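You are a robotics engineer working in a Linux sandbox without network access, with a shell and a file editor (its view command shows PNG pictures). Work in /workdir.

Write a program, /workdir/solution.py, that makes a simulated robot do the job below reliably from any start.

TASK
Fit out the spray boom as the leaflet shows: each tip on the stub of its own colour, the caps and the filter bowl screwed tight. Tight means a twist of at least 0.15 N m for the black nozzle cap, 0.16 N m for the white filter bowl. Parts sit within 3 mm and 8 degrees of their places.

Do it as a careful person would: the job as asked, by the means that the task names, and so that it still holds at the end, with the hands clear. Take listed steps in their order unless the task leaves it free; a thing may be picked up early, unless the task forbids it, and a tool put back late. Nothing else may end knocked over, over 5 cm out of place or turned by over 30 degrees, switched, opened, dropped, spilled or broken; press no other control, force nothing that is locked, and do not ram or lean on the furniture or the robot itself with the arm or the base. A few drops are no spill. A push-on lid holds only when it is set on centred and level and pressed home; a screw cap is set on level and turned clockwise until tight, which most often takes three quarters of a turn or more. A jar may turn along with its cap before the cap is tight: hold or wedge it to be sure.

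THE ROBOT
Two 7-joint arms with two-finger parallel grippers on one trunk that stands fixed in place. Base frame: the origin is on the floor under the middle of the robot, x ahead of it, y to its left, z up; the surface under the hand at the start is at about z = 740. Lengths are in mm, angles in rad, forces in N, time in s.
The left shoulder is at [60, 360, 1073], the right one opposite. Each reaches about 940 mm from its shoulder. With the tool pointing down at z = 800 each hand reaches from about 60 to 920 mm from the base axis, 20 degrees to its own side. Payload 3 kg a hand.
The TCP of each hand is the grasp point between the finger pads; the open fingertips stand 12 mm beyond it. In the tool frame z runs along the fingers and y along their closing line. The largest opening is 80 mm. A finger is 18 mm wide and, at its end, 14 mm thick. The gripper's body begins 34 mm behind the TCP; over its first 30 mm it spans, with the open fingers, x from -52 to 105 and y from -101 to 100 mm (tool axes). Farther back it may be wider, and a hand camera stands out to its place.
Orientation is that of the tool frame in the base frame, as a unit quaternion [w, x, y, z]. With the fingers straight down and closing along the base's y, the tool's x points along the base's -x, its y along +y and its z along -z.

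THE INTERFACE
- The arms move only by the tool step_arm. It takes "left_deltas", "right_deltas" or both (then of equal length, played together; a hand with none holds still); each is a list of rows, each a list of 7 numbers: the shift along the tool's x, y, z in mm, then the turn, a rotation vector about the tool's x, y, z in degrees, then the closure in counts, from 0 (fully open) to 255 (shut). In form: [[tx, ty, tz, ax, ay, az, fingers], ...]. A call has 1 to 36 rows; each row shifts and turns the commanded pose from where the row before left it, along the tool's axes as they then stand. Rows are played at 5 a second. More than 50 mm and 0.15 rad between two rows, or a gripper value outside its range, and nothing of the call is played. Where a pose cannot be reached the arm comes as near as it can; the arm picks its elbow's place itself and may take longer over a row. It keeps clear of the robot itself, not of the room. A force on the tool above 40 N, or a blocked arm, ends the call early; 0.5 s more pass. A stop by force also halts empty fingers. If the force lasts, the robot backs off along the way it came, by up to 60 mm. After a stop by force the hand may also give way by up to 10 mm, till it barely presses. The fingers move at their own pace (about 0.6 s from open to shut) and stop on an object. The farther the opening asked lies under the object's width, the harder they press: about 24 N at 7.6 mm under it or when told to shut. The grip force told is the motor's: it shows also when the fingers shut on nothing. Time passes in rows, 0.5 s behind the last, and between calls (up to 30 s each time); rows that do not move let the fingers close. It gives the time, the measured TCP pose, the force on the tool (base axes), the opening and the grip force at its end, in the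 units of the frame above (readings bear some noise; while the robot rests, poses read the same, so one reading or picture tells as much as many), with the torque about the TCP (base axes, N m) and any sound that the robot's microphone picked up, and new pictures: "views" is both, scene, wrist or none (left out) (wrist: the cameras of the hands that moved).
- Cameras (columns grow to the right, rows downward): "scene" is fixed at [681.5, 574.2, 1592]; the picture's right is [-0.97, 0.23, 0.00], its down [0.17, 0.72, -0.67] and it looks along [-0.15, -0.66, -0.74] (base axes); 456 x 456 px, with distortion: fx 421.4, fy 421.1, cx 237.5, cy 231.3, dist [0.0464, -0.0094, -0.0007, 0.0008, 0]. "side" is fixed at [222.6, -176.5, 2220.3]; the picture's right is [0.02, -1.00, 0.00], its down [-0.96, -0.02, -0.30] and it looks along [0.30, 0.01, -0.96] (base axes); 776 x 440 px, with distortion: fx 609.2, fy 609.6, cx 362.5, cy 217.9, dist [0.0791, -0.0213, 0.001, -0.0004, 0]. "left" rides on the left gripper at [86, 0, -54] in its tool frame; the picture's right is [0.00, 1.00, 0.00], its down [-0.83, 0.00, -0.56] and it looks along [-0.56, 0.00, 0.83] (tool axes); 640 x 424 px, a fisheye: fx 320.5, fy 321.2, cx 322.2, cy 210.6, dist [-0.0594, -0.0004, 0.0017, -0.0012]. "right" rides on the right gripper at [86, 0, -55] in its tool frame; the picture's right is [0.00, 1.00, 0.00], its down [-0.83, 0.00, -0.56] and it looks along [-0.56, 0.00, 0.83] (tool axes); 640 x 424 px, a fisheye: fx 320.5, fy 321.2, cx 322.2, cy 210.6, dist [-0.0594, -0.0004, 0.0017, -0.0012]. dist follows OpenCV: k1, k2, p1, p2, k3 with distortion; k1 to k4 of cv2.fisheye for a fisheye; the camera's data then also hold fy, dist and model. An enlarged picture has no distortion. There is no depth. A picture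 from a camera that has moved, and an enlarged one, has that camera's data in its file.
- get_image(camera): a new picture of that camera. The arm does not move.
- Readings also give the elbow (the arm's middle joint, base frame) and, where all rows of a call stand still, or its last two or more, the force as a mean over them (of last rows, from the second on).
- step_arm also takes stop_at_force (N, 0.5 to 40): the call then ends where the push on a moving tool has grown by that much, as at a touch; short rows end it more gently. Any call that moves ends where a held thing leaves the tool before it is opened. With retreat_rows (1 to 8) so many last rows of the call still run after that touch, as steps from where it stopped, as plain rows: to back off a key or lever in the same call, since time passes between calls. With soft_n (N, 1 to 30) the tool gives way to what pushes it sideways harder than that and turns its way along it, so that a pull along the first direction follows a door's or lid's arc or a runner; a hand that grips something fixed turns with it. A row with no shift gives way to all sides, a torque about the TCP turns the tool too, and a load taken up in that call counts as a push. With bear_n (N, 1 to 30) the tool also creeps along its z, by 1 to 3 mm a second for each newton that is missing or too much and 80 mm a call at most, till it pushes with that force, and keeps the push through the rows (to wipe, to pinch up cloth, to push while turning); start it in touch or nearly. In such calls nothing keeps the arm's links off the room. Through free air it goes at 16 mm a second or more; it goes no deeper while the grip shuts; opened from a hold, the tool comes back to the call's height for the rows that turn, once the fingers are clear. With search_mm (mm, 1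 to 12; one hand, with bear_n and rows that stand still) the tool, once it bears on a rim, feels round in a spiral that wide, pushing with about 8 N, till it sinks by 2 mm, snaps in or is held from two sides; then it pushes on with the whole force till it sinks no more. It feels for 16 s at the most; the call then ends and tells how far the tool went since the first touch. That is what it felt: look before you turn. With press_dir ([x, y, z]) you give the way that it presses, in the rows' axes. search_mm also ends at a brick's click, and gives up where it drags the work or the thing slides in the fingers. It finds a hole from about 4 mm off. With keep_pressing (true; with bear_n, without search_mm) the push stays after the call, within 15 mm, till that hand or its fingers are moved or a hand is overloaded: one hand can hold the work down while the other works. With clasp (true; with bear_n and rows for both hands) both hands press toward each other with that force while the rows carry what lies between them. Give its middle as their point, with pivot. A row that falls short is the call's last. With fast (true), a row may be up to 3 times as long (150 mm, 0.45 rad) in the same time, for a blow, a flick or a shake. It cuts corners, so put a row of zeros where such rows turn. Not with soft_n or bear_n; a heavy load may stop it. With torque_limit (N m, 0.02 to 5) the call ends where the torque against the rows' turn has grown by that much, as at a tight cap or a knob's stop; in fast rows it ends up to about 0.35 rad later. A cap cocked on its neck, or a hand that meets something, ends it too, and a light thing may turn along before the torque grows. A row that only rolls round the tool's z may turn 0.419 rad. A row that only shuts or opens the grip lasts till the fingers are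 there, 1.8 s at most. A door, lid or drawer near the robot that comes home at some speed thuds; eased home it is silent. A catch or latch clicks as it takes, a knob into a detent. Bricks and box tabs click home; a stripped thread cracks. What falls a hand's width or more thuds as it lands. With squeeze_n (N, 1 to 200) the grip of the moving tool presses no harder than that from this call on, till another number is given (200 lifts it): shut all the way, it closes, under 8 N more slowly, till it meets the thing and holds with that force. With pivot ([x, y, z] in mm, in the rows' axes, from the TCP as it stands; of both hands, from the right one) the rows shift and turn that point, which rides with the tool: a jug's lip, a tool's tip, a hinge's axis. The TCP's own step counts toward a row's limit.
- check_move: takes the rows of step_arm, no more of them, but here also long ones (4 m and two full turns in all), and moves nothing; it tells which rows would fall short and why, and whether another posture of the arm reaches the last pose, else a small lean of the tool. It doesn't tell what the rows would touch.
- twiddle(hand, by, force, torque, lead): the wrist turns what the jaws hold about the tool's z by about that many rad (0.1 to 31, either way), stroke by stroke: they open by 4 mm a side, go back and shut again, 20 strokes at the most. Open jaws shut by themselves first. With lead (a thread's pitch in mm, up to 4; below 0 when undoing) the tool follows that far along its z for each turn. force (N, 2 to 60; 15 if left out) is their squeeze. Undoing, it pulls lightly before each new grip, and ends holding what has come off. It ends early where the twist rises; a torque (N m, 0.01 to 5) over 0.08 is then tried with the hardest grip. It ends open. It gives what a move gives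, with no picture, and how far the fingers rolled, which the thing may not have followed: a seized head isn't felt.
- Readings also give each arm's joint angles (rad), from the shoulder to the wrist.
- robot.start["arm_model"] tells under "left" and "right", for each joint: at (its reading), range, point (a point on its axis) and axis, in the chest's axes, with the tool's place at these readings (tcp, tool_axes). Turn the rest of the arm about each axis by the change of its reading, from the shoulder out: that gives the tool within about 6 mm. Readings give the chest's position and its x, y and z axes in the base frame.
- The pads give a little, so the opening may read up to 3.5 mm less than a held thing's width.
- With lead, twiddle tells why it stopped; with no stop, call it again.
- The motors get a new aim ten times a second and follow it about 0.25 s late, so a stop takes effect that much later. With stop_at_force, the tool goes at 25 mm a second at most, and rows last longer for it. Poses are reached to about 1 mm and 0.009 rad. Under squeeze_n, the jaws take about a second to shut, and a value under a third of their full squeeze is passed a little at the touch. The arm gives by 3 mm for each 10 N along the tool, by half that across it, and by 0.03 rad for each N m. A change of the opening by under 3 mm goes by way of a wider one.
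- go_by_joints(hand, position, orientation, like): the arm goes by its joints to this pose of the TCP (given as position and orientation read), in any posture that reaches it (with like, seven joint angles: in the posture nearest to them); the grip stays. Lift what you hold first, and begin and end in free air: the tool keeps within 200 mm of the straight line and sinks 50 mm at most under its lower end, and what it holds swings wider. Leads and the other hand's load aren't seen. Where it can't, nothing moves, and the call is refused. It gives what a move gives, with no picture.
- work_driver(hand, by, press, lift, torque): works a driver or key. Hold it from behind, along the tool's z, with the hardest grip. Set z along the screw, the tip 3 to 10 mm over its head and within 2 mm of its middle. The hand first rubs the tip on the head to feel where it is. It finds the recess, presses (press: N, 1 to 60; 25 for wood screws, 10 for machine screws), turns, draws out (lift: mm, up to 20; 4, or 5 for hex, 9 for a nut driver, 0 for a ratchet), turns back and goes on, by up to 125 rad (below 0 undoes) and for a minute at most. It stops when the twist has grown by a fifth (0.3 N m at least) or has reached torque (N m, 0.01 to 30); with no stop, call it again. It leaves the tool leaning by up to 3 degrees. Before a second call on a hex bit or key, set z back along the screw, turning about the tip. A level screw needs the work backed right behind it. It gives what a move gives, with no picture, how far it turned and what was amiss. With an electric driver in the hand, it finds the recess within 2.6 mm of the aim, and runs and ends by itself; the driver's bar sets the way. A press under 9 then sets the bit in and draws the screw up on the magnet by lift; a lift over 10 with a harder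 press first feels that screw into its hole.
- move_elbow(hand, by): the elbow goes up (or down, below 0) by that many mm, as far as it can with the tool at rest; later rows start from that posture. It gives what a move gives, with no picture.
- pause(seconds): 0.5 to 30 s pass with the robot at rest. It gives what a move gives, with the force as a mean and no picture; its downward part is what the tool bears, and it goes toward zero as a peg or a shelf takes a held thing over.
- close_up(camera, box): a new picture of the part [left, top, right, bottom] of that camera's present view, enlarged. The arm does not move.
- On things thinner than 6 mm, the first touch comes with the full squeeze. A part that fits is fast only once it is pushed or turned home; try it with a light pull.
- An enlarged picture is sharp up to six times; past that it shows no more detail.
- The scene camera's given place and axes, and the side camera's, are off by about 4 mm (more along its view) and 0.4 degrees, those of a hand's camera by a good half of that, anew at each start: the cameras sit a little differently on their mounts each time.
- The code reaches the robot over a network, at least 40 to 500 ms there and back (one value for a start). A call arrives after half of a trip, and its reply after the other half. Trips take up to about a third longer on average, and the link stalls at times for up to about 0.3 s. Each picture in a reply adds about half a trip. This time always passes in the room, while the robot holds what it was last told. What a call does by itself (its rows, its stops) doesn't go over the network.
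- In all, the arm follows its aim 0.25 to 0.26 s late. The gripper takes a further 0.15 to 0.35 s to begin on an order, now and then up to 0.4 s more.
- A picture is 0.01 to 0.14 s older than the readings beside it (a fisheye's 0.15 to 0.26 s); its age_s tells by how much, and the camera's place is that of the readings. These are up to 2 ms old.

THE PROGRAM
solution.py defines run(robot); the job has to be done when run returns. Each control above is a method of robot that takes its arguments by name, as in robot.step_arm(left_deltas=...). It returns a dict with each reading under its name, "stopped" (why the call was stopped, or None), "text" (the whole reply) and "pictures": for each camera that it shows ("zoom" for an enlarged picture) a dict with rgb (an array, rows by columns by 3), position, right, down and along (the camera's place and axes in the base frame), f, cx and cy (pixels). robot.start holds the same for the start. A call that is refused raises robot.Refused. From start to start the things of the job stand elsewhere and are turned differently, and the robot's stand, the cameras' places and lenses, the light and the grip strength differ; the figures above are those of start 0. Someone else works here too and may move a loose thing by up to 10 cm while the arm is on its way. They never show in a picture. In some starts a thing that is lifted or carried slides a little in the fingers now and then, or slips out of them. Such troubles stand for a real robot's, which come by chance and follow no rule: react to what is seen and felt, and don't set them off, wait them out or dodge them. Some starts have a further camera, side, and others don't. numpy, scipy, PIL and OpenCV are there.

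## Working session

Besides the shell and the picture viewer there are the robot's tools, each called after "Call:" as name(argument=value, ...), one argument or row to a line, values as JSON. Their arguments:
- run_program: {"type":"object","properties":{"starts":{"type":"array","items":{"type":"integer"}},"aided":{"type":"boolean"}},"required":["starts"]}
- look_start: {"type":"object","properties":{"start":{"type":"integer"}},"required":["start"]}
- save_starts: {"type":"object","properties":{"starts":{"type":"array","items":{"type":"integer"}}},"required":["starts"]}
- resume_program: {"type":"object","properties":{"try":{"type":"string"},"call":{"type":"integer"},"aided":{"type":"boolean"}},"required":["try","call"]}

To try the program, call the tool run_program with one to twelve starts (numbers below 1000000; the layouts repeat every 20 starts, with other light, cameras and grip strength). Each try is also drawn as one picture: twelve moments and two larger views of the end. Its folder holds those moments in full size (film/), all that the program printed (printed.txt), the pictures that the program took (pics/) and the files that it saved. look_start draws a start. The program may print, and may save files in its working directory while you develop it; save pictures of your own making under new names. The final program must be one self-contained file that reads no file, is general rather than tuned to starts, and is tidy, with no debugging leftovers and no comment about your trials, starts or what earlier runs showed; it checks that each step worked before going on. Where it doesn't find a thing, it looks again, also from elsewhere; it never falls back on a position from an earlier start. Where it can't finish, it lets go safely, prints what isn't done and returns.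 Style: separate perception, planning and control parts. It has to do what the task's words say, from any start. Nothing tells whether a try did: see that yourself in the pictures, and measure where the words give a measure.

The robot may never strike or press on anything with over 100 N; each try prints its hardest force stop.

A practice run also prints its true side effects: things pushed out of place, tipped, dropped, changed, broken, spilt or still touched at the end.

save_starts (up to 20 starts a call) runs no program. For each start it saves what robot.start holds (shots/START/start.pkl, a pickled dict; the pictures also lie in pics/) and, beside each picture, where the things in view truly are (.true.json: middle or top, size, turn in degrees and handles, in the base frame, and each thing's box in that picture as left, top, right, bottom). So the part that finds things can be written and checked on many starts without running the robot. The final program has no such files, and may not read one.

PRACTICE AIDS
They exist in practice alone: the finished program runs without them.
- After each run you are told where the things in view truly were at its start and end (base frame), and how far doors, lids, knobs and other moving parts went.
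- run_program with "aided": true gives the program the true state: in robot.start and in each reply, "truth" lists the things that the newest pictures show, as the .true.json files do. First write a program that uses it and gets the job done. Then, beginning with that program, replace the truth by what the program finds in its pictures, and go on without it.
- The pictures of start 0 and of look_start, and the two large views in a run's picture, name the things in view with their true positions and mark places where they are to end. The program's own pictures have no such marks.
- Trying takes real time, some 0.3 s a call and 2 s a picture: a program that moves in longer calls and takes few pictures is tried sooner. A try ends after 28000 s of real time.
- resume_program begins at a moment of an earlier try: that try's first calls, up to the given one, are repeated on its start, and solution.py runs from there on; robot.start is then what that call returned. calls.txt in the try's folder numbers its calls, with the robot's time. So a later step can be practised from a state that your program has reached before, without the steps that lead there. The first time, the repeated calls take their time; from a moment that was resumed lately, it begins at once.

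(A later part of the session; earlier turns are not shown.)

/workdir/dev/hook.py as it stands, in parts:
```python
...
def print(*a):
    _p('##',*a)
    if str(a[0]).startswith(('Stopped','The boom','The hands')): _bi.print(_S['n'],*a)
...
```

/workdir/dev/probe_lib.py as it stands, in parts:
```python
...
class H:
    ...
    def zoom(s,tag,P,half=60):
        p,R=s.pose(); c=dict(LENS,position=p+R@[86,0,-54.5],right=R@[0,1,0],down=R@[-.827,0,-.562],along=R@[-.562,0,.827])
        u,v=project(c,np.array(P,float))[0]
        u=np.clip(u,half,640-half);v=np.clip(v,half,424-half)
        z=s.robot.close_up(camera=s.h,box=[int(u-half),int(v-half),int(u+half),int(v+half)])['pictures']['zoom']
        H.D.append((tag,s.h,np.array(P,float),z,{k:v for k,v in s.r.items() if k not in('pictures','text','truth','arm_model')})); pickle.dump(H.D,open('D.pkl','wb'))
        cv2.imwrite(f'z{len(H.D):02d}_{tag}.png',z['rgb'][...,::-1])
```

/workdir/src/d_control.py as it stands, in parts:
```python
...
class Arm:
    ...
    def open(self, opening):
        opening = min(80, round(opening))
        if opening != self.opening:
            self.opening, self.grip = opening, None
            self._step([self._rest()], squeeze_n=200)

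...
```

Call:
run_program(
  starts=[100,101,102,103,104,105,106,107,108],
)

```text
start 100: the program ran to its end; ended at 1992 s after 936 calls; force stops 0; side effects: none; picture: runs/034_start100/film.png
truly, at the start (base frame, mm): white nozzle strainer middle [556.0, 291.0, 753.0], turned -171.0 degrees; brass swirl core middle [674.0, 263.0, 766.0], turned -79.0 degrees; green nozzle tip middle [604.0, -283.0, 748.0], turned 124.0 degrees; white nozzle strainer middle [554.0, 104.0, 753.0], turned 9.0 degrees; brass swirl core middle [683.0, 218.0, 766.0], turned -79.0 degrees; yellow nozzle tip middle [588.0, -36.0, 748.0], turned 121.0 degrees; white nozzle strainer middle [484.0, 53.0, 753.0], turned -52.0 degrees; brass swirl core middle [692.0, 173.0, 766.0], turned -79.0 degrees; red nozzle tip middle [617.0, -617.0, 748.0], turned -71.0 degrees; white nozzle strainer middle [577.0, 144.0, 753.0], turned -161.0 degrees; brass swirl core middle [700.0, 128.0, 766.0], turned -79.0 degrees; blue nozzle tip middle [707.0, -299.0, 748.0], turned -74.0 degrees; orange filter screen middle [588.0, 36.0, 762.0], turned -105.0 degrees; black nozzle cap middle [727.0, -201.0, 751.0], turned 145.0 degrees; black nozzle cap middle [476.0, -402.0, 751.0], turned -101.0 degrees; black nozzle cap middle [866.0, -247.0, 751.0], turned -99.0 degrees
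truly, at the end (base frame, mm): white nozzle strainer middle [650.0, 55.0, 797.0], turned 168.0 degrees; brass swirl core middle [650.0, 55.0, 816.0], turned -112.0 degrees; green nozzle tip middle [650.0, 54.0, 824.0], turned 123.0 degrees; white nozzle strainer middle [650.0, -32.0, 797.0], turned 8.0 degrees; brass swirl core middle [650.0, -32.0, 816.0], turned -78.0 degrees; yellow nozzle tip middle [650.0, -32.0, 824.0], turned 136.0 degrees; white nozzle strainer middle [650.0, -188.0, 797.0], turned -55.0 degrees; brass swirl core middle [650.0, -188.0, 816.0], turned -94.0 degrees; red nozzle tip middle [650.0, -187.0, 824.0], turned -43.0 degrees; white nozzle strainer middle [650.0, -275.0, 797.0], turned 145.0 degrees; brass swirl core middle [650.0, -275.0, 816.0], turned -93.0 degrees; blue nozzle tip middle [650.0, -275.0, 824.0], turned -75.0 degrees; orange filter screen middle [650.0, -110.0, 814.0], turned -104.0 degrees; black nozzle cap middle [650.0, -32.0, 817.0], turned 164.0 degrees; black nozzle cap middle [650.0, -275.0, 817.0], turned -117.0 degrees; black nozzle cap middle [650.0, 55.0, 817.0], turned -115.0 degrees
Trouble: the fingers did not get hold of the strainer
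Fitted: strainer on the yellow socket
Fitted: strainer on the red socket
The strainer is not where it was
Looking for: strainer
Fitted: strainer on the green socket
Fitted: strainer on the blue socket
The core catches on the green socket
Fitted: core on the green socket
Fitted: core on the yellow socket
Fitted: core on the red socket
Fitted: core on the blue socket
Fitted: blue tip on the blue socket
Fitted: red tip on the red socket
Fitted: yellow tip on the yellow socket
Fitted: green tip on the green socket
The cap catches on the red socket
Fitted: cap on the red socket
Fitted: cap on the blue socket
Fitted: cap on the yellow socket
Fitted: cap on the green socket
Fitted: screen on the filter socket
Trouble: the bowl has left the fingers
Looking for: bowl
Looking for: bowl
Fitted: screen on the filter socket
Drawing the bowl into the open
Fitted: bowl on the filter socket
The boom is fitted out

start 101: the program ran to its end; ended at 1314 s after 647 calls; force stops 0; side effects: none; picture: runs/034_start101/film.png
truly, at the start (base frame, mm): white nozzle strainer middle [706.0, 213.0, 753.0], turned 171.0 degrees; brass swirl core middle [589.0, 356.0, 766.0], turned -103.0 degrees; green nozzle tip middle [549.0, -156.0, 748.0], turned 171.0 degrees; white nozzle strainer middle [424.0, 271.0, 753.0], turned 136.0 degrees; brass swirl core middle [578.0, 311.0, 766.0], turned -103.0 degrees; yellow nozzle tip middle [648.0, -494.0, 748.0], turned 6.0 degrees; white nozzle strainer middle [734.0, -141.0, 753.0], turned -20.0 degrees; brass swirl core middle [568.0, 266.0, 766.0], turned -103.0 degrees; red nozzle tip middle [493.0, -316.0, 748.0], turned 148.0 degrees; white nozzle strainer middle [744.0, 243.0, 753.0], turned 29.0 degrees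; brass swirl core middle [558.0, 221.0, 766.0], turned -103.0 degrees; blue nozzle tip middle [772.0, -257.0, 748.0], turned -133.0 degrees; orange filter screen middle [650.0, -25.0, 762.0], turned -123.0 degrees; black nozzle cap middle [688.0, -139.0, 751.0], turned 18.0 degrees; black nozzle cap middle [782.0, -369.0, 751.0], turned -26.0 degrees; black nozzle cap middle [665.0, -342.0, 751.0], turned -40.0 degrees
truly, at the end (base frame, mm): white nozzle strainer middle [600.0, 105.0, 797.0], turned 145.0 degrees; brass swirl core middle [600.0, 105.0, 816.0], turned -121.0 degrees; green nozzle tip middle [600.0, 105.0, 824.0], turned -175.0 degrees; white nozzle strainer middle [600.0, -138.0, 797.0], turned 130.0 degrees; brass swirl core middle [600.0, 18.0, 816.0], turned -118.0 degrees; yellow nozzle tip middle [600.0, 18.0, 824.0], turned 21.0 degrees; white nozzle strainer middle [600.0, -225.0, 797.0], turned -37.0 degrees; brass swirl core middle [600.0, -138.0, 816.0], turned -103.0 degrees; red nozzle tip middle [600.0, -138.0, 824.0], turned 148.0 degrees; white nozzle strainer middle [600.0, 18.0, 797.0], turned 25.0 degrees; brass swirl core middle [600.0, -225.0, 816.0], turned -102.0 degrees; blue nozzle tip middle [600.0, -225.0, 824.0], turned -133.0 degrees; orange filter screen middle [600.0, -60.0, 814.0], turned 156.0 degrees; black nozzle cap middle [600.0, 18.0, 817.0], turned 6.0 degrees; black nozzle cap middle [600.0, 105.0, 817.0], turned -26.0 degrees; black nozzle cap middle [600.0, -225.0, 817.0], turned -54.0 degrees
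Fitted: strainer on the blue socket
Fitted: strainer on the green socket
Fitted: strainer on the yellow socket
Fitted: strainer on the red socket
Fitted: core on the green socket
Fitted: core on the yellow socket
Fitted: core on the red socket
The core catches on the blue socket
Fitted: core on the blue socket
Fitted: red tip on the red socket
Fitted: blue tip on the blue socket
Fitted: yellow tip on the yellow socket
Fitted: green tip on the green socket
Fitted: cap on the blue socket
Fitted: cap on the green socket
Fitted: cap on the yellow socket
Fitted: cap on the red socket
The screen catches on the filter socket
Fitted: screen on the filter socket
The bowl is not where it was
Fitted: bowl on the filter socket
The boom is fitted out

start 102: the program ran to its end; ended at 1675 s after 717 calls; force stops 0; side effects: none; picture: runs/034_start102/film.png
truly, at the start (base frame, mm): white nozzle strainer middle [450.0, 223.0, 753.0], turned -100.0 degrees; brass swirl core middle [638.0, 350.0, 766.0], turned -91.0 degrees; green nozzle tip middle [564.0, -542.0, 748.0], turned 84.0 degrees; white nozzle strainer middle [545.0, 410.0, 753.0], turned 91.0 degrees; brass swirl core middle [637.0, 304.0, 766.0], turned -91.0 degrees; yellow nozzle tip middle [577.0, -244.0, 748.0], turned 127.0 degrees; white nozzle strainer middle [748.0, 442.0, 753.0], turned -114.0 degrees; brass swirl core middle [636.0, 258.0, 766.0], turned -91.0 degrees; red nozzle tip middle [677.0, -396.0, 760.0], turned -92.0 degrees; white nozzle strainer middle [795.0, -172.0, 753.0], turned 153.0 degrees; brass swirl core middle [635.0, 212.0, 766.0], turned -91.0 degrees; blue nozzle tip middle [805.0, -219.0, 748.0], turned -111.0 degrees; orange filter screen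 middle [777.0, 223.0, 762.0], turned 154.0 degrees; black nozzle cap middle [576.0, -316.0, 751.0], turned 162.0 degrees; black nozzle cap middle [848.0, -350.0, 751.0], turned -87.0 degrees; black nozzle cap middle [540.0, -73.0, 751.0], turned 119.0 degrees
truly, at the end (base frame, mm): white nozzle strainer middle [650.0, -138.0, 797.0], turned -138.0 degrees; brass swirl core middle [650.0, 105.0, 816.0], turned -105.0 degrees; green nozzle tip middle [650.0, 105.0, 824.0], turned 99.0 degrees; white nozzle strainer middle [650.0, 18.0, 797.0], turned 78.0 degrees; brass swirl core middle [650.0, 18.0, 816.0], turned -107.0 degrees; yellow nozzle tip middle [651.0, 18.0, 824.0], turned 125.0 degrees; white nozzle strainer middle [650.0, 105.0, 797.0], turned -129.0 degrees; brass swirl core middle [650.0, -138.0, 816.0], turned -91.0 degrees; red nozzle tip middle [650.0, -139.0, 824.0], turned -92.0 degrees; white nozzle strainer middle [650.0, -225.0, 797.0], turned 152.0 degrees; brass swirl core middle [650.0, -225.0, 816.0], turned -106.0 degrees; blue nozzle tip middle [650.0, -225.0, 824.0], turned -123.0 degrees; orange filter screen middle [650.0, -60.0, 814.0], turned 139.0 degrees; black nozzle cap middle [650.0, -225.0, 817.0], turned 145.0 degrees; black nozzle cap middle [650.0, 18.0, 817.0], turned -91.0 degrees; black nozzle cap middle [650.0, 105.0, 817.0], turned 105.0 degrees
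Fitted: strainer on the blue socket
Fitted: strainer on the red socket
Fitted: strainer on the green socket
Fitted: strainer on the yellow socket
The core catches on the green socket
Fitted: core on the green socket
The core catches on the yellow socket
The core catches on the yellow socket
The core catches on the yellow socket
Fitted: core on the yellow socket
Fitted: core on the red socket
Fitted: core on the blue socket
Fitted: red tip on the red socket
Fitted: yellow tip on the yellow socket
Fitted: blue tip on the blue socket
Fitted: green tip on the green socket
Fitted: cap on the blue socket
Fitted: cap on the green socket
Fitted: cap on the red socket
Fitted: cap on the yellow socket
Fitted: screen on the filter socket
Fitted: bowl on the filter socket
The boom is fitted out

start 103: the program ran to its end; ended at 1546 s after 661 calls; force stops 0; side effects: none; picture: runs/034_start103/film.png
truly, at the start (base frame, mm): white nozzle strainer middle [631.0, 121.0, 753.0], turned -88.0 degrees; brass swirl core middle [815.0, 253.0, 766.0], turned -76.0 degrees; green nozzle tip middle [777.0, -466.0, 748.0], turned 150.0 degrees; white nozzle strainer middle [735.0, 357.0, 753.0], turned -69.0 degrees; brass swirl core middle [826.0, 209.0, 766.0], turned -76.0 degrees; yellow nozzle tip middle [615.0, -137.0, 748.0], turned 128.0 degrees; white nozzle strainer middle [751.0, 296.0, 753.0], turned -124.0 degrees; brass swirl core middle [837.0, 164.0, 766.0], turned -76.0 degrees; red nozzle tip middle [596.0, -226.0, 748.0], turned 124.0 degrees; white nozzle strainer middle [858.0, -135.0, 753.0], turned -18.0 degrees; brass swirl core middle [849.0, 119.0, 766.0], turned -76.0 degrees; blue nozzle tip middle [785.0, -388.0, 748.0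], turned -151.0 degrees; orange filter screen middle [768.0, -60.0, 762.0], turned -142.0 degrees; black nozzle cap middle [768.0, -12.0, 751.0], turned 2.0 degrees; black nozzle cap middle [770.0, -214.0, 751.0], turned 56.0 degrees; black nozzle cap middle [779.0, -288.0, 751.0], turned 48.0 degrees
truly, at the end (base frame, mm): white nozzle strainer middle [700.0, -138.0, 797.0], turned -101.0 degrees; brass swirl core middle [700.0, 106.0, 816.0], turned -75.0 degrees; green nozzle tip middle [700.0, 106.0, 824.0], turned 164.0 degrees; white nozzle strainer middle [700.0, 105.0, 797.0], turned -61.0 degrees; brass swirl core middle [700.0, 18.0, 816.0], turned -93.0 degrees; yellow nozzle tip middle [700.0, 18.0, 824.0], turned 143.0 degrees; white nozzle strainer middle [700.0, 19.0, 797.0], turned -146.0 degrees; brass swirl core middle [700.0, -137.0, 816.0], turned -90.0 degrees; red nozzle tip middle [700.0, -138.0, 824.0], turned 124.0 degrees; white nozzle strainer middle [700.0, -225.0, 797.0], turned -11.0 degrees; brass swirl core middle [700.0, -225.0, 816.0], turned -93.0 degrees; blue nozzle tip middle [701.0, -225.0, 824.0], turned -151.0 degrees; orange filter screen middle [700.0, -60.0, 814.0], turned -128.0 degrees; black nozzle cap middle [700.0, 105.0, 817.0], turned -81.0 degrees; black nozzle cap middle [700.0, -138.0, 817.0], turned 73.0 degrees; black nozzle cap middle [700.0, -225.0, 817.0], turned 32.0 degrees
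Fitted: strainer on the red socket
Fitted: strainer on the green socket
Fitted: strainer on the yellow socket
Fitted: strainer on the blue socket
Fitted: core on the green socket
Fitted: core on the yellow socket
Fitted: core on the red socket
Fitted: core on the blue socket
The red tip catches on the red socket
Fitted: red tip on the red socket
Fitted: blue tip on the blue socket
Fitted: yellow tip on the yellow socket
Fitted: green tip on the green socket
Fitted: cap on the blue socket
Fitted: cap on the yellow socket
Fitted: cap on the red socket
Fitted: cap on the green socket
Fitted: screen on the filter socket
Fitted: bowl on the filter socket
The boom is fitted out

start 104: the program ran to its end; ended at 1676 s after 841 calls; force stops 0; side effects: none; picture: runs/034_start104/film.png
truly, at the start (base frame, mm): white nozzle strainer middle [407.0, 133.0, 753.0], turned 62.0 degrees; brass swirl core middle [739.0, 323.0, 766.0], turned -104.0 degrees; green nozzle tip middle [522.0, -340.0, 748.0], turned -54.0 degrees; white nozzle strainer middle [479.0, 328.0, 753.0], turned -173.0 degrees; brass swirl core middle [728.0, 278.0, 766.0], turned -104.0 degrees; yellow nozzle tip middle [496.0, -7.0, 748.0], turned -127.0 degrees; white nozzle strainer middle [632.0, 158.0, 753.0], turned 91.0 degrees; brass swirl core middle [717.0, 233.0, 766.0], turned -104.0 degrees; red nozzle tip middle [791.0, -263.0, 748.0], turned 14.0 degrees; white nozzle strainer middle [701.0, -68.0, 753.0], turned 111.0 degrees; brass swirl core middle [705.0, 189.0, 766.0], turned -104.0 degrees; blue nozzle tip middle [491.0, -210.0, 748.0], turned -78.0 degrees; orange filter screen middle [805.0, -66.0, 762.0], turned -15.0 degrees; black nozzle cap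 middle [770.0, -426.0, 751.0], turned -172.0 degrees; black nozzle cap middle [684.0, -224.0, 751.0], turned -123.0 degrees; black nozzle cap middle [653.0, 50.0, 751.0], turned 9.0 degrees
truly, at the end (base frame, mm): white nozzle strainer middle [600.0, -138.0, 797.0], turned 56.0 degrees; brass swirl core middle [600.0, 105.0, 816.0], turned -118.0 degrees; green nozzle tip middle [600.0, 105.0, 824.0], turned -39.0 degrees; white nozzle strainer middle [600.0, 105.0, 797.0], turned 172.0 degrees; brass swirl core middle [600.0, 18.0, 816.0], turned -119.0 degrees; yellow nozzle tip middle [600.0, 18.0, 824.0], turned -97.0 degrees; white nozzle strainer middle [600.0, 18.0, 797.0], turned 105.0 degrees; brass swirl core middle [600.0, -138.0, 816.0], turned -105.0 degrees; red nozzle tip middle [600.0, -138.0, 824.0], turned 14.0 degrees; white nozzle strainer middle [600.0, -225.0, 797.0], turned 124.0 degrees; brass swirl core middle [600.0, -225.0, 816.0], turned -119.0 degrees; blue nozzle tip middle [600.0, -225.0, 824.0], turned -75.0 degrees; orange filter screen middle [600.0, -60.0, 814.0], turned -15.0 degrees; black nozzle cap middle [600.0, -225.0, 817.0], turned 174.0 degrees; black nozzle cap middle [600.0, -138.0, 817.0], turned -103.0 degrees; black nozzle cap middle [600.0, 105.0, 817.0], turned 8.0 degrees
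Fitted: strainer on the blue socket
Fitted: strainer on the red socket
The strainer is not where it was
Looking for: strainer
Fitted: strainer on the green socket
Fitted: strainer on the yellow socket
The core catches on the green socket
Fitted: core on the green socket
Fitted: core on the yellow socket
Fitted: core on the red socket
Fitted: core on the blue socket
Fitted: blue tip on the blue socket
Fitted: red tip on the red socket
Fitted: yellow tip on the yellow socket
Fitted: green tip on the green socket
Fitted: cap on the green socket
Fitted: cap on the yellow socket
Fitted: cap on the blue socket
The cap catches on the red socket
Fitted: cap on the red socket
Fitted: screen on the filter socket
Fitted: bowl on the filter socket
The boom is fitted out

start 105: the program ran to its end; ended at 1627 s after 685 calls; force stops 0; side effects: none; picture: runs/034_start105/film.png
truly, at the start (base frame, mm): white nozzle strainer middle [639.0, 270.0, 753.0], turned -114.0 degrees; brass swirl core middle [713.0, 307.0, 766.0], turned -98.0 degrees; green nozzle tip middle [480.0, -385.0, 748.0], turned -67.0 degrees; white nozzle strainer middle [621.0, 120.0, 753.0], turned 54.0 degrees; brass swirl core middle [707.0, 261.0, 766.0], turned -98.0 degrees; yellow nozzle tip middle [551.0, -82.0, 748.0], turned 43.0 degrees; white nozzle strainer middle [504.0, -99.0, 753.0], turned 48.0 degrees; brass swirl core middle [701.0, 216.0, 766.0], turned -98.0 degrees; red nozzle tip middle [559.0, -312.0, 748.0], turned -7.0 degrees; white nozzle strainer middle [672.0, -5.0, 753.0], turned -162.0 degrees; brass swirl core middle [695.0, 170.0, 766.0], turned -98.0 degrees; blue nozzle tip middle [748.0, -554.0, 748.0], turned 164.0 degrees; orange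 filter screen middle [492.0, 17.0, 762.0], turned -87.0 degrees; black nozzle cap middle [729.0, -486.0, 751.0], turned 89.0 degrees; black nozzle cap middle [688.0, -179.0, 751.0], turned -106.0 degrees; black nozzle cap middle [653.0, -373.0, 751.0], turned -137.0 degrees
truly, at the end (base frame, mm): white nozzle strainer middle [600.0, 55.0, 797.0], turned -127.0 degrees; brass swirl core middle [600.0, 56.0, 816.0], turned -113.0 degrees; green nozzle tip middle [600.0, 56.0, 824.0], turned -53.0 degrees; white nozzle strainer middle [600.0, -32.0, 797.0], turned 39.0 degrees; brass swirl core middle [600.0, -32.0, 816.0], turned -98.0 degrees; yellow nozzle tip middle [601.0, -31.0, 824.0], turned 62.0 degrees; white nozzle strainer middle [600.0, -188.0, 797.0], turned 52.0 degrees; brass swirl core middle [600.0, -188.0, 816.0], turned -97.0 degrees; red nozzle tip middle [600.0, -188.0, 824.0], turned -8.0 degrees; white nozzle strainer middle [600.0, -275.0, 797.0], turned -134.0 degrees; brass swirl core middle [600.0, -274.0, 816.0], turned -112.0 degrees; blue nozzle tip middle [600.0, -275.0, 824.0], turned 164.0 degrees; orange filter screen middle [600.0, -109.0, 814.0], turned -102.0 degrees; black nozzle cap middle [600.0, -275.0, 817.0], turned 77.0 degrees; black nozzle cap middle [600.0, 55.0, 817.0], turned -63.0 degrees; black nozzle cap middle [600.0, -188.0, 817.0], turned -151.0 degrees
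Fitted: strainer on the red socket
Fitted: strainer on the yellow socket
The strainer is not where it was
Fitted: strainer on the green socket
Drawing the strainer into the open
Trouble: the left hand cannot take the strainer
Drawing the strainer into the open
Fitted: strainer on the blue socket
Fitted: core on the green socket
Fitted: core on the yellow socket
Fitted: core on the red socket
Fitted: core on the blue socket
Fitted: blue tip on the blue socket
Fitted: green tip on the green socket
Fitted: yellow tip on the yellow socket
Fitted: red tip on the red socket
Fitted: cap on the red socket
Fitted: cap on the blue socket
Fitted: cap on the green socket
Fitted: cap on the yellow socket
Fitted: screen on the filter socket
Fitted: bowl on the filter socket
The boom is fitted out

start 106: the program ran to its end; ended at 1490 s after 717 calls; force stops 0; side effects: none; picture: runs/034_start106/film.png
truly, at the start (base frame, mm): white nozzle strainer middle [507.0, -16.0, 753.0], turned -39.0 degrees; brass swirl core middle [670.0, 288.0, 766.0], turned -93.0 degrees; green nozzle tip middle [626.0, -634.0, 748.0], turned -13.0 degrees; white nozzle strainer middle [741.0, 1.0, 753.0], turned 131.0 degrees; brass swirl core middle [668.0, 242.0, 766.0], turned -93.0 degrees; yellow nozzle tip middle [697.0, -445.0, 748.0], turned -123.0 degrees; white nozzle strainer middle [695.0, 74.0, 753.0], turned 24.0 degrees; brass swirl core middle [665.0, 196.0, 766.0], turned -93.0 degrees; red nozzle tip middle [575.0, -650.0, 748.0], turned -4.0 degrees; white nozzle strainer middle [521.0, 250.0, 753.0], turned 55.0 degrees; brass swirl core middle [663.0, 150.0, 766.0], turned -93.0 degrees; blue nozzle tip middle [794.0, -198.0, 748.0], turned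 137.0 degrees; orange filter screen middle [772.0, -63.0, 762.0], turned -34.0 degrees; black nozzle cap middle [935.0, -476.0, 751.0], turned 18.0 degrees; black nozzle cap middle [807.0, -253.0, 751.0], turned 77.0 degrees; black nozzle cap middle [585.0, -233.0, 751.0], turned -96.0 degrees
truly, at the end (base frame, mm): white nozzle strainer middle [650.0, -325.0, 797.0], turned -50.0 degrees; brass swirl core middle [650.0, -325.0, 816.0], turned -150.0 degrees; green nozzle tip middle [650.0, 5.0, 824.0], turned 77.0 degrees; white nozzle strainer middle [650.0, -238.0, 797.0], turned 123.0 degrees; brass swirl core middle [650.0, 6.0, 816.0], turned -108.0 degrees; yellow nozzle tip middle [650.0, -81.0, 824.0], turned -110.0 degrees; white nozzle strainer middle [650.0, -81.0, 797.0], turned 23.0 degrees; brass swirl core middle [650.0, -82.0, 816.0], turned -90.0 degrees; red nozzle tip middle [650.0, -238.0, 824.0], turned 11.0 degrees; white nozzle strainer middle [650.0, 5.0, 797.0], turned 34.0 degrees; brass swirl core middle [650.0, -237.0, 816.0], turned -108.0 degrees; blue nozzle tip middle [651.0, -325.0, 824.0], turned 122.0 degrees; orange filter screen middle [650.0, -160.0, 814.0], turned -49.0 degrees; black nozzle cap middle [650.0, -238.0, 817.0], turned -92.0 degrees; black nozzle cap middle [650.0, 5.0, 817.0], turned 58.0 degrees; black nozzle cap middle [650.0, -82.0, 817.0], turned -97.0 degrees
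Fitted: strainer on the blue socket
The strainer catches on the yellow socket
The strainer catches on the yellow socket
The strainer catches on the yellow socket
Fitted: strainer on the yellow socket
Fitted: strainer on the green socket
Fitted: strainer on the red socket
The core catches on the green socket
The core catches on the green socket
The core catches on the green socket
The core catches on the green socket
The core catches on the green socket
The core catches on the green socket
Trouble: the core does not go into the green socket
Fitted: core on the green socket
Fitted: core on the yellow socket
Fitted: core on the blue socket
Fitted: core on the red socket
Fitted: blue tip on the blue socket
Fitted: yellow tip on the yellow socket
Fitted: red tip on the red socket
Fitted: green tip on the green socket
Fitted: cap on the green socket
Fitted: cap on the blue socket
Fitted: cap on the yellow socket
Fitted: cap on the red socket
The screen catches on the filter socket
Fitted: screen on the filter socket
The bowl is not where it was
Fitted: bowl on the filter socket
The boom is fitted out

start 107: the program ran to its end; ended at 1629 s after 685 calls; force stops 0; side effects: none; picture: runs/034_start107/film.png
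truly, at the start (base frame, mm): white nozzle strainer middle [508.0, 161.0, 753.0], turned -165.0 degrees; brass swirl core middle [652.0, 354.0, 766.0], turned -90.0 degrees; green nozzle tip middle [546.0, -420.0, 748.0], turned -2.0 degrees; white nozzle strainer middle [828.0, 287.0, 753.0], turned -97.0 degrees; brass swirl core middle [652.0, 308.0, 766.0], turned -90.0 degrees; yellow nozzle tip middle [559.0, -319.0, 748.0], turned 92.0 degrees; white nozzle strainer middle [785.0, 315.0, 753.0], turned 134.0 degrees; brass swirl core middle [652.0, 262.0, 766.0], turned -90.0 degrees; red nozzle tip middle [681.0, -520.0, 748.0], turned 83.0 degrees; white nozzle strainer middle [422.0, 69.0, 753.0], turned -87.0 degrees; brass swirl core middle [652.0, 216.0, 766.0], turned -90.0 degrees; blue nozzle tip middle [664.0, -435.0, 748.0], turned -83.0 degrees; orange filter screen middle [811.0, -174.0, 762.0], turned 150.0 degrees; black nozzle cap middle [787.0, -534.0, 751.0], turned -150.0 degrees; black nozzle cap middle [747.0, -192.0, 751.0], turned -57.0 degrees; black nozzle cap middle [883.0, -455.0, 751.0], turned -116.0 degrees
truly, at the end (base frame, mm): white nozzle strainer middle [650.0, -138.0, 797.0], turned -175.0 degrees; brass swirl core middle [650.0, 105.0, 816.0], turned -104.0 degrees; green nozzle tip middle [650.0, 105.0, 824.0], turned 13.0 degrees; white nozzle strainer middle [650.0, 18.0, 797.0], turned -122.0 degrees; brass swirl core middle [650.0, 18.0, 816.0], turned -105.0 degrees; yellow nozzle tip middle [650.0, 18.0, 824.0], turned 106.0 degrees; white nozzle strainer middle [650.0, 105.0, 797.0], turned 124.0 degrees; brass swirl core middle [650.0, -138.0, 816.0], turned -91.0 degrees; red nozzle tip middle [650.0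, -137.0, 824.0], turned 45.0 degrees; white nozzle strainer middle [650.0, -225.0, 797.0], turned -101.0 degrees; brass swirl core middle [650.0, -225.0, 816.0], turned -114.0 degrees; blue nozzle tip middle [650.0, -225.0, 824.0], turned -84.0 degrees; orange filter screen middle [650.0, -60.0, 814.0], turned 151.0 degrees; black nozzle cap middle [650.0, -225.0, 817.0], turned -160.0 degrees; black nozzle cap middle [650.0, 18.0, 817.0], turned -13.0 degrees; black nozzle cap middle [650.0, 105.0, 817.0], turned -115.0 degrees
Fitted: strainer on the red socket
Fitted: strainer on the blue socket
Fitted: strainer on the green socket
Fitted: strainer on the yellow socket
Fitted: core on the green socket
Fitted: core on the yellow socket
Fitted: core on the red socket
Trouble: the fingers did not get hold of the core
The core is not where it was
Fitted: core on the blue socket
Fitted: yellow tip on the yellow socket
Fitted: green tip on the green socket
Fitted: blue tip on the blue socket
Fitted: red tip on the red socket
Fitted: cap on the red socket
Fitted: cap on the blue socket
Fitted: cap on the yellow socket
Fitted: cap on the green socket
The screen catches on the filter socket
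Fitted: screen on the filter socket
Fitted: bowl on the filter socket
The boom is fitted out

start 108: the program ran to its end; ended at 1615 s after 707 calls; force stops 0; side effects: none; picture: runs/034_start108/film.png
truly, at the start (base frame, mm): white nozzle strainer middle [566.0, 30.0, 753.0], turned 112.0 degrees; brass swirl core middle [680.0, 121.0, 766.0], turned -81.0 degrees; green nozzle tip middle [584.0, -456.0, 748.0], turned -96.0 degrees; white nozzle strainer middle [469.0, 62.0, 753.0], turned -10.0 degrees; brass swirl core middle [687.0, 75.0, 766.0], turned -81.0 degrees; yellow nozzle tip middle [792.0, -694.0, 748.0], turned -66.0 degrees; white nozzle strainer middle [671.0, -249.0, 753.0], turned -55.0 degrees; brass swirl core middle [694.0, 30.0, 766.0], turned -81.0 degrees; red nozzle tip middle [621.0, -594.0, 760.0], turned 160.0 degrees; white nozzle strainer middle [495.0, -275.0, 753.0], turned -16.0 degrees; brass swirl core middle [701.0, -16.0, 766.0], turned -81.0 degrees; blue nozzle tip middle [483.0, -568.0, 748.0], turned -102.0 degrees; orange filter screen middle [448.0, -87.0, 762.0], turned 89.0 degrees; black nozzle cap middle [731.0, -656.0, 751.0], turned 29.0 degrees; black nozzle cap middle [768.0, -543.0, 751.0], turned 70.0 degrees; black nozzle cap middle [470.0, -504.0, 751.0], turned -54.0 degrees
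truly, at the end (base frame, mm): white nozzle strainer middle [600.0, -95.0, 797.0], turned 102.0 degrees; brass swirl core middle [600.0, -95.0, 816.0], turned -94.0 degrees; green nozzle tip middle [601.0, -95.0, 824.0], turned -81.0 degrees; white nozzle strainer middle [600.0, -182.0, 797.0], turned -14.0 degrees; brass swirl core middle [600.0, -182.0, 816.0], turned -81.0 degrees; yellow nozzle tip middle [601.0, -182.0, 824.0], turned -51.0 degrees; white nozzle strainer middle [600.0, -338.0, 797.0], turned -75.0 degrees; brass swirl core middle [600.0, -337.0, 816.0], turned -97.0 degrees; red nozzle tip middle [600.0, -337.0, 824.0], turned 175.0 degrees; white nozzle strainer middle [600.0, -425.0, 797.0], turned -30.0 degrees; brass swirl core middle [600.0, -425.0, 816.0], turned -99.0 degrees; blue nozzle tip middle [600.0, -425.0, 824.0], turned -87.0 degrees; orange filter screen middle [600.0, -260.0, 814.0], turned 88.0 degrees; black nozzle cap middle [600.0, -425.0, 817.0], turned 32.0 degrees; black nozzle cap middle [600.0, -182.0, 817.0], turned 62.0 degrees; black nozzle cap middle [600.0, -338.0, 817.0], turned -69.0 degrees
Fitted: strainer on the green socket
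Fitted: strainer on the blue socket
Fitted: strainer on the yellow socket
Fitted: strainer on the red socket
Fitted: core on the red socket
Fitted: core on the blue socket
Fitted: core on the yellow socket
Fitted: core on the green socket
Fitted: blue tip on the blue socket
Fitted: red tip on the red socket
Fitted: yellow tip on the yellow socket
Drawing the green tip into the open
Fitted: green tip on the green socket
Fitted: cap on the red socket
Fitted: cap on the green socket
Fitted: cap on the blue socket
Fitted: cap on the yellow socket
Fitted: screen on the filter socket
Fitted: bowl on the filter socket
The boom is fitted out
```

```bash
cd /workdir; ls runs/034_start100 runs/034_start100/film; python3 -c "
from PIL import Image
print(Image.open('runs/034_start100/film.png').size)"; tail -5 runs/034_start100/printed.txt
```

```text
runs/034_start100:
calls.txt
film
film.png
pics
printed.txt
solution.py

runs/034_start100/film:
00_0s.png
01_52s.png
02_101s.png
03_165s.png
04_280s.png
05_443s.png
06_609s.png
07_836s.png
08_1098s.png
09_1413s.png
10_1650s.png
11_1992s.png
(1280, 1000)
Looking for: bowl
Fitted: screen on the filter socket
Drawing the bowl into the open
Fitted: bowl on the filter socket
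The boom is fitted out
```

View /workdir/runs/034_start100/film.png

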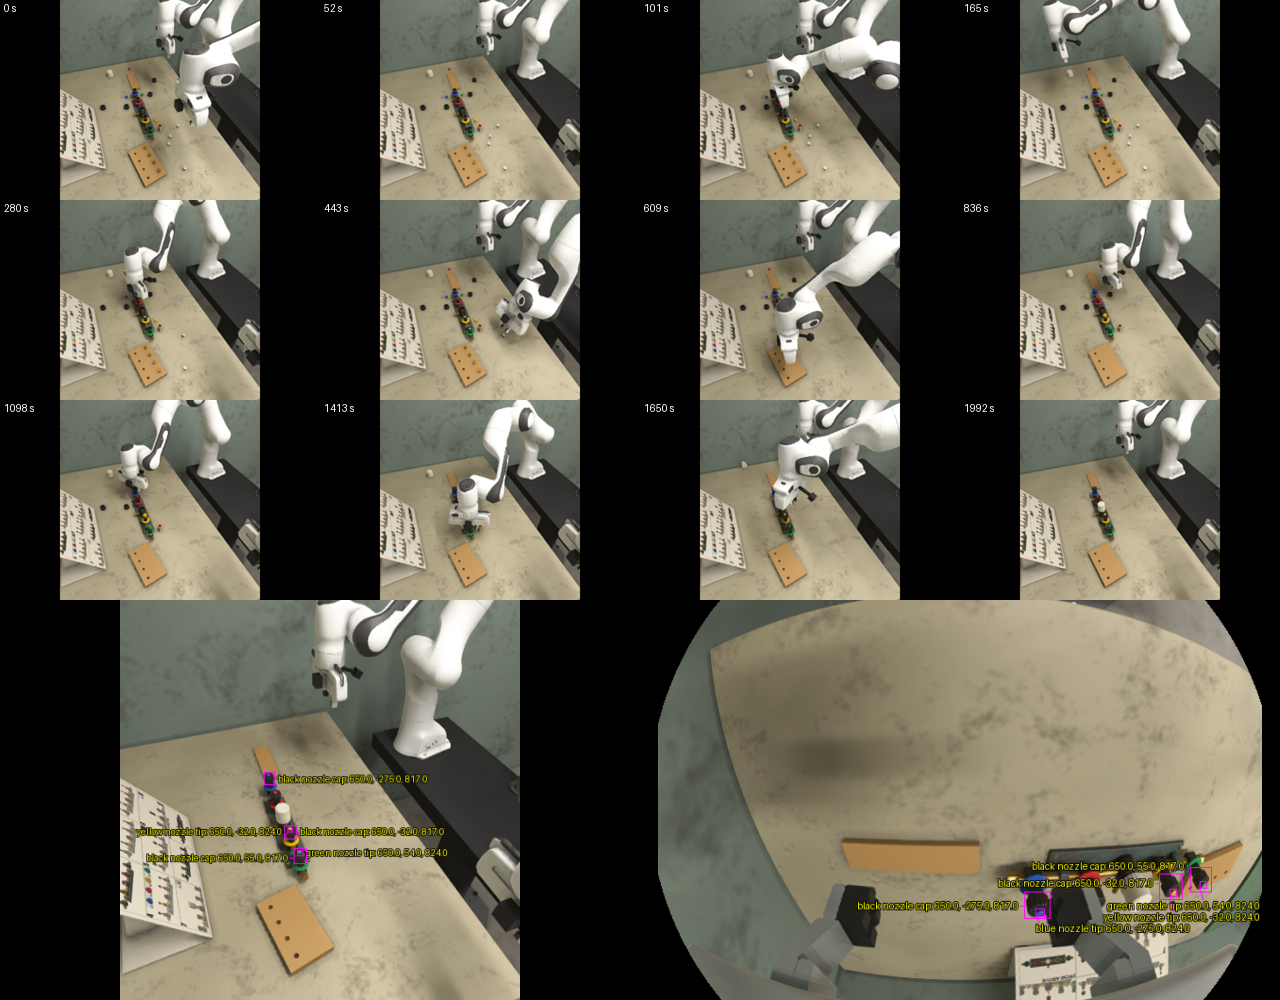

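```bash
cd /workdir; cat > dev/ends.py <<'E'
import sys,glob,re,os
from PIL import Image,ImageDraw
ds=sys.argv[2:]; W=250
im=Image.new('RGB',(W*6,W*((len(ds)+2)//3)))
for k,d in enumerate(ds):
    z=sorted(glob.glob(d+'/pics/*zoom.png'))[-1]; f=sorted(glob.glob(d+'/film/*.png'))[-1]
    a=Image.open(f).convert('RGB'); w,h=a.size
    x,y=(k%3)*2*W,(k//3)*W
    im.paste(a.crop((int(.1*w),int(.25*h),int(.8*w),int(.95*h))).resize((W,W),Image.LANCZOS),(x,y)); im.paste(Image.open(z).convert('RGB').resize((W,W)),(x+W,y))
    ImageDraw.Draw(im).text((x+3,y+3),os.path.basename(d),fill='yellow')
im.save(sys.argv[1])
E
python3 dev/ends.py dev/m.png runs/034_start*; for d in runs/034_start*; do echo $d $(grep -c twiddle $d/calls.txt) $(grep -c "torque asked" $d/calls.txt); done; grep twiddle runs/034_start100/calls.txt | head -3
```

```text
runs/034_start100 10 0
runs/034_start101 10 0
runs/034_start102 11 0
runs/034_start103 10 0
runs/034_start104 10 0
runs/034_start105 10 0
runs/034_start106 10 0
runs/034_start107 10 0
runs/034_start108 10 0
547 943.8 s twiddle
553 993.3 s twiddle
587 1098.0 s twiddle
```

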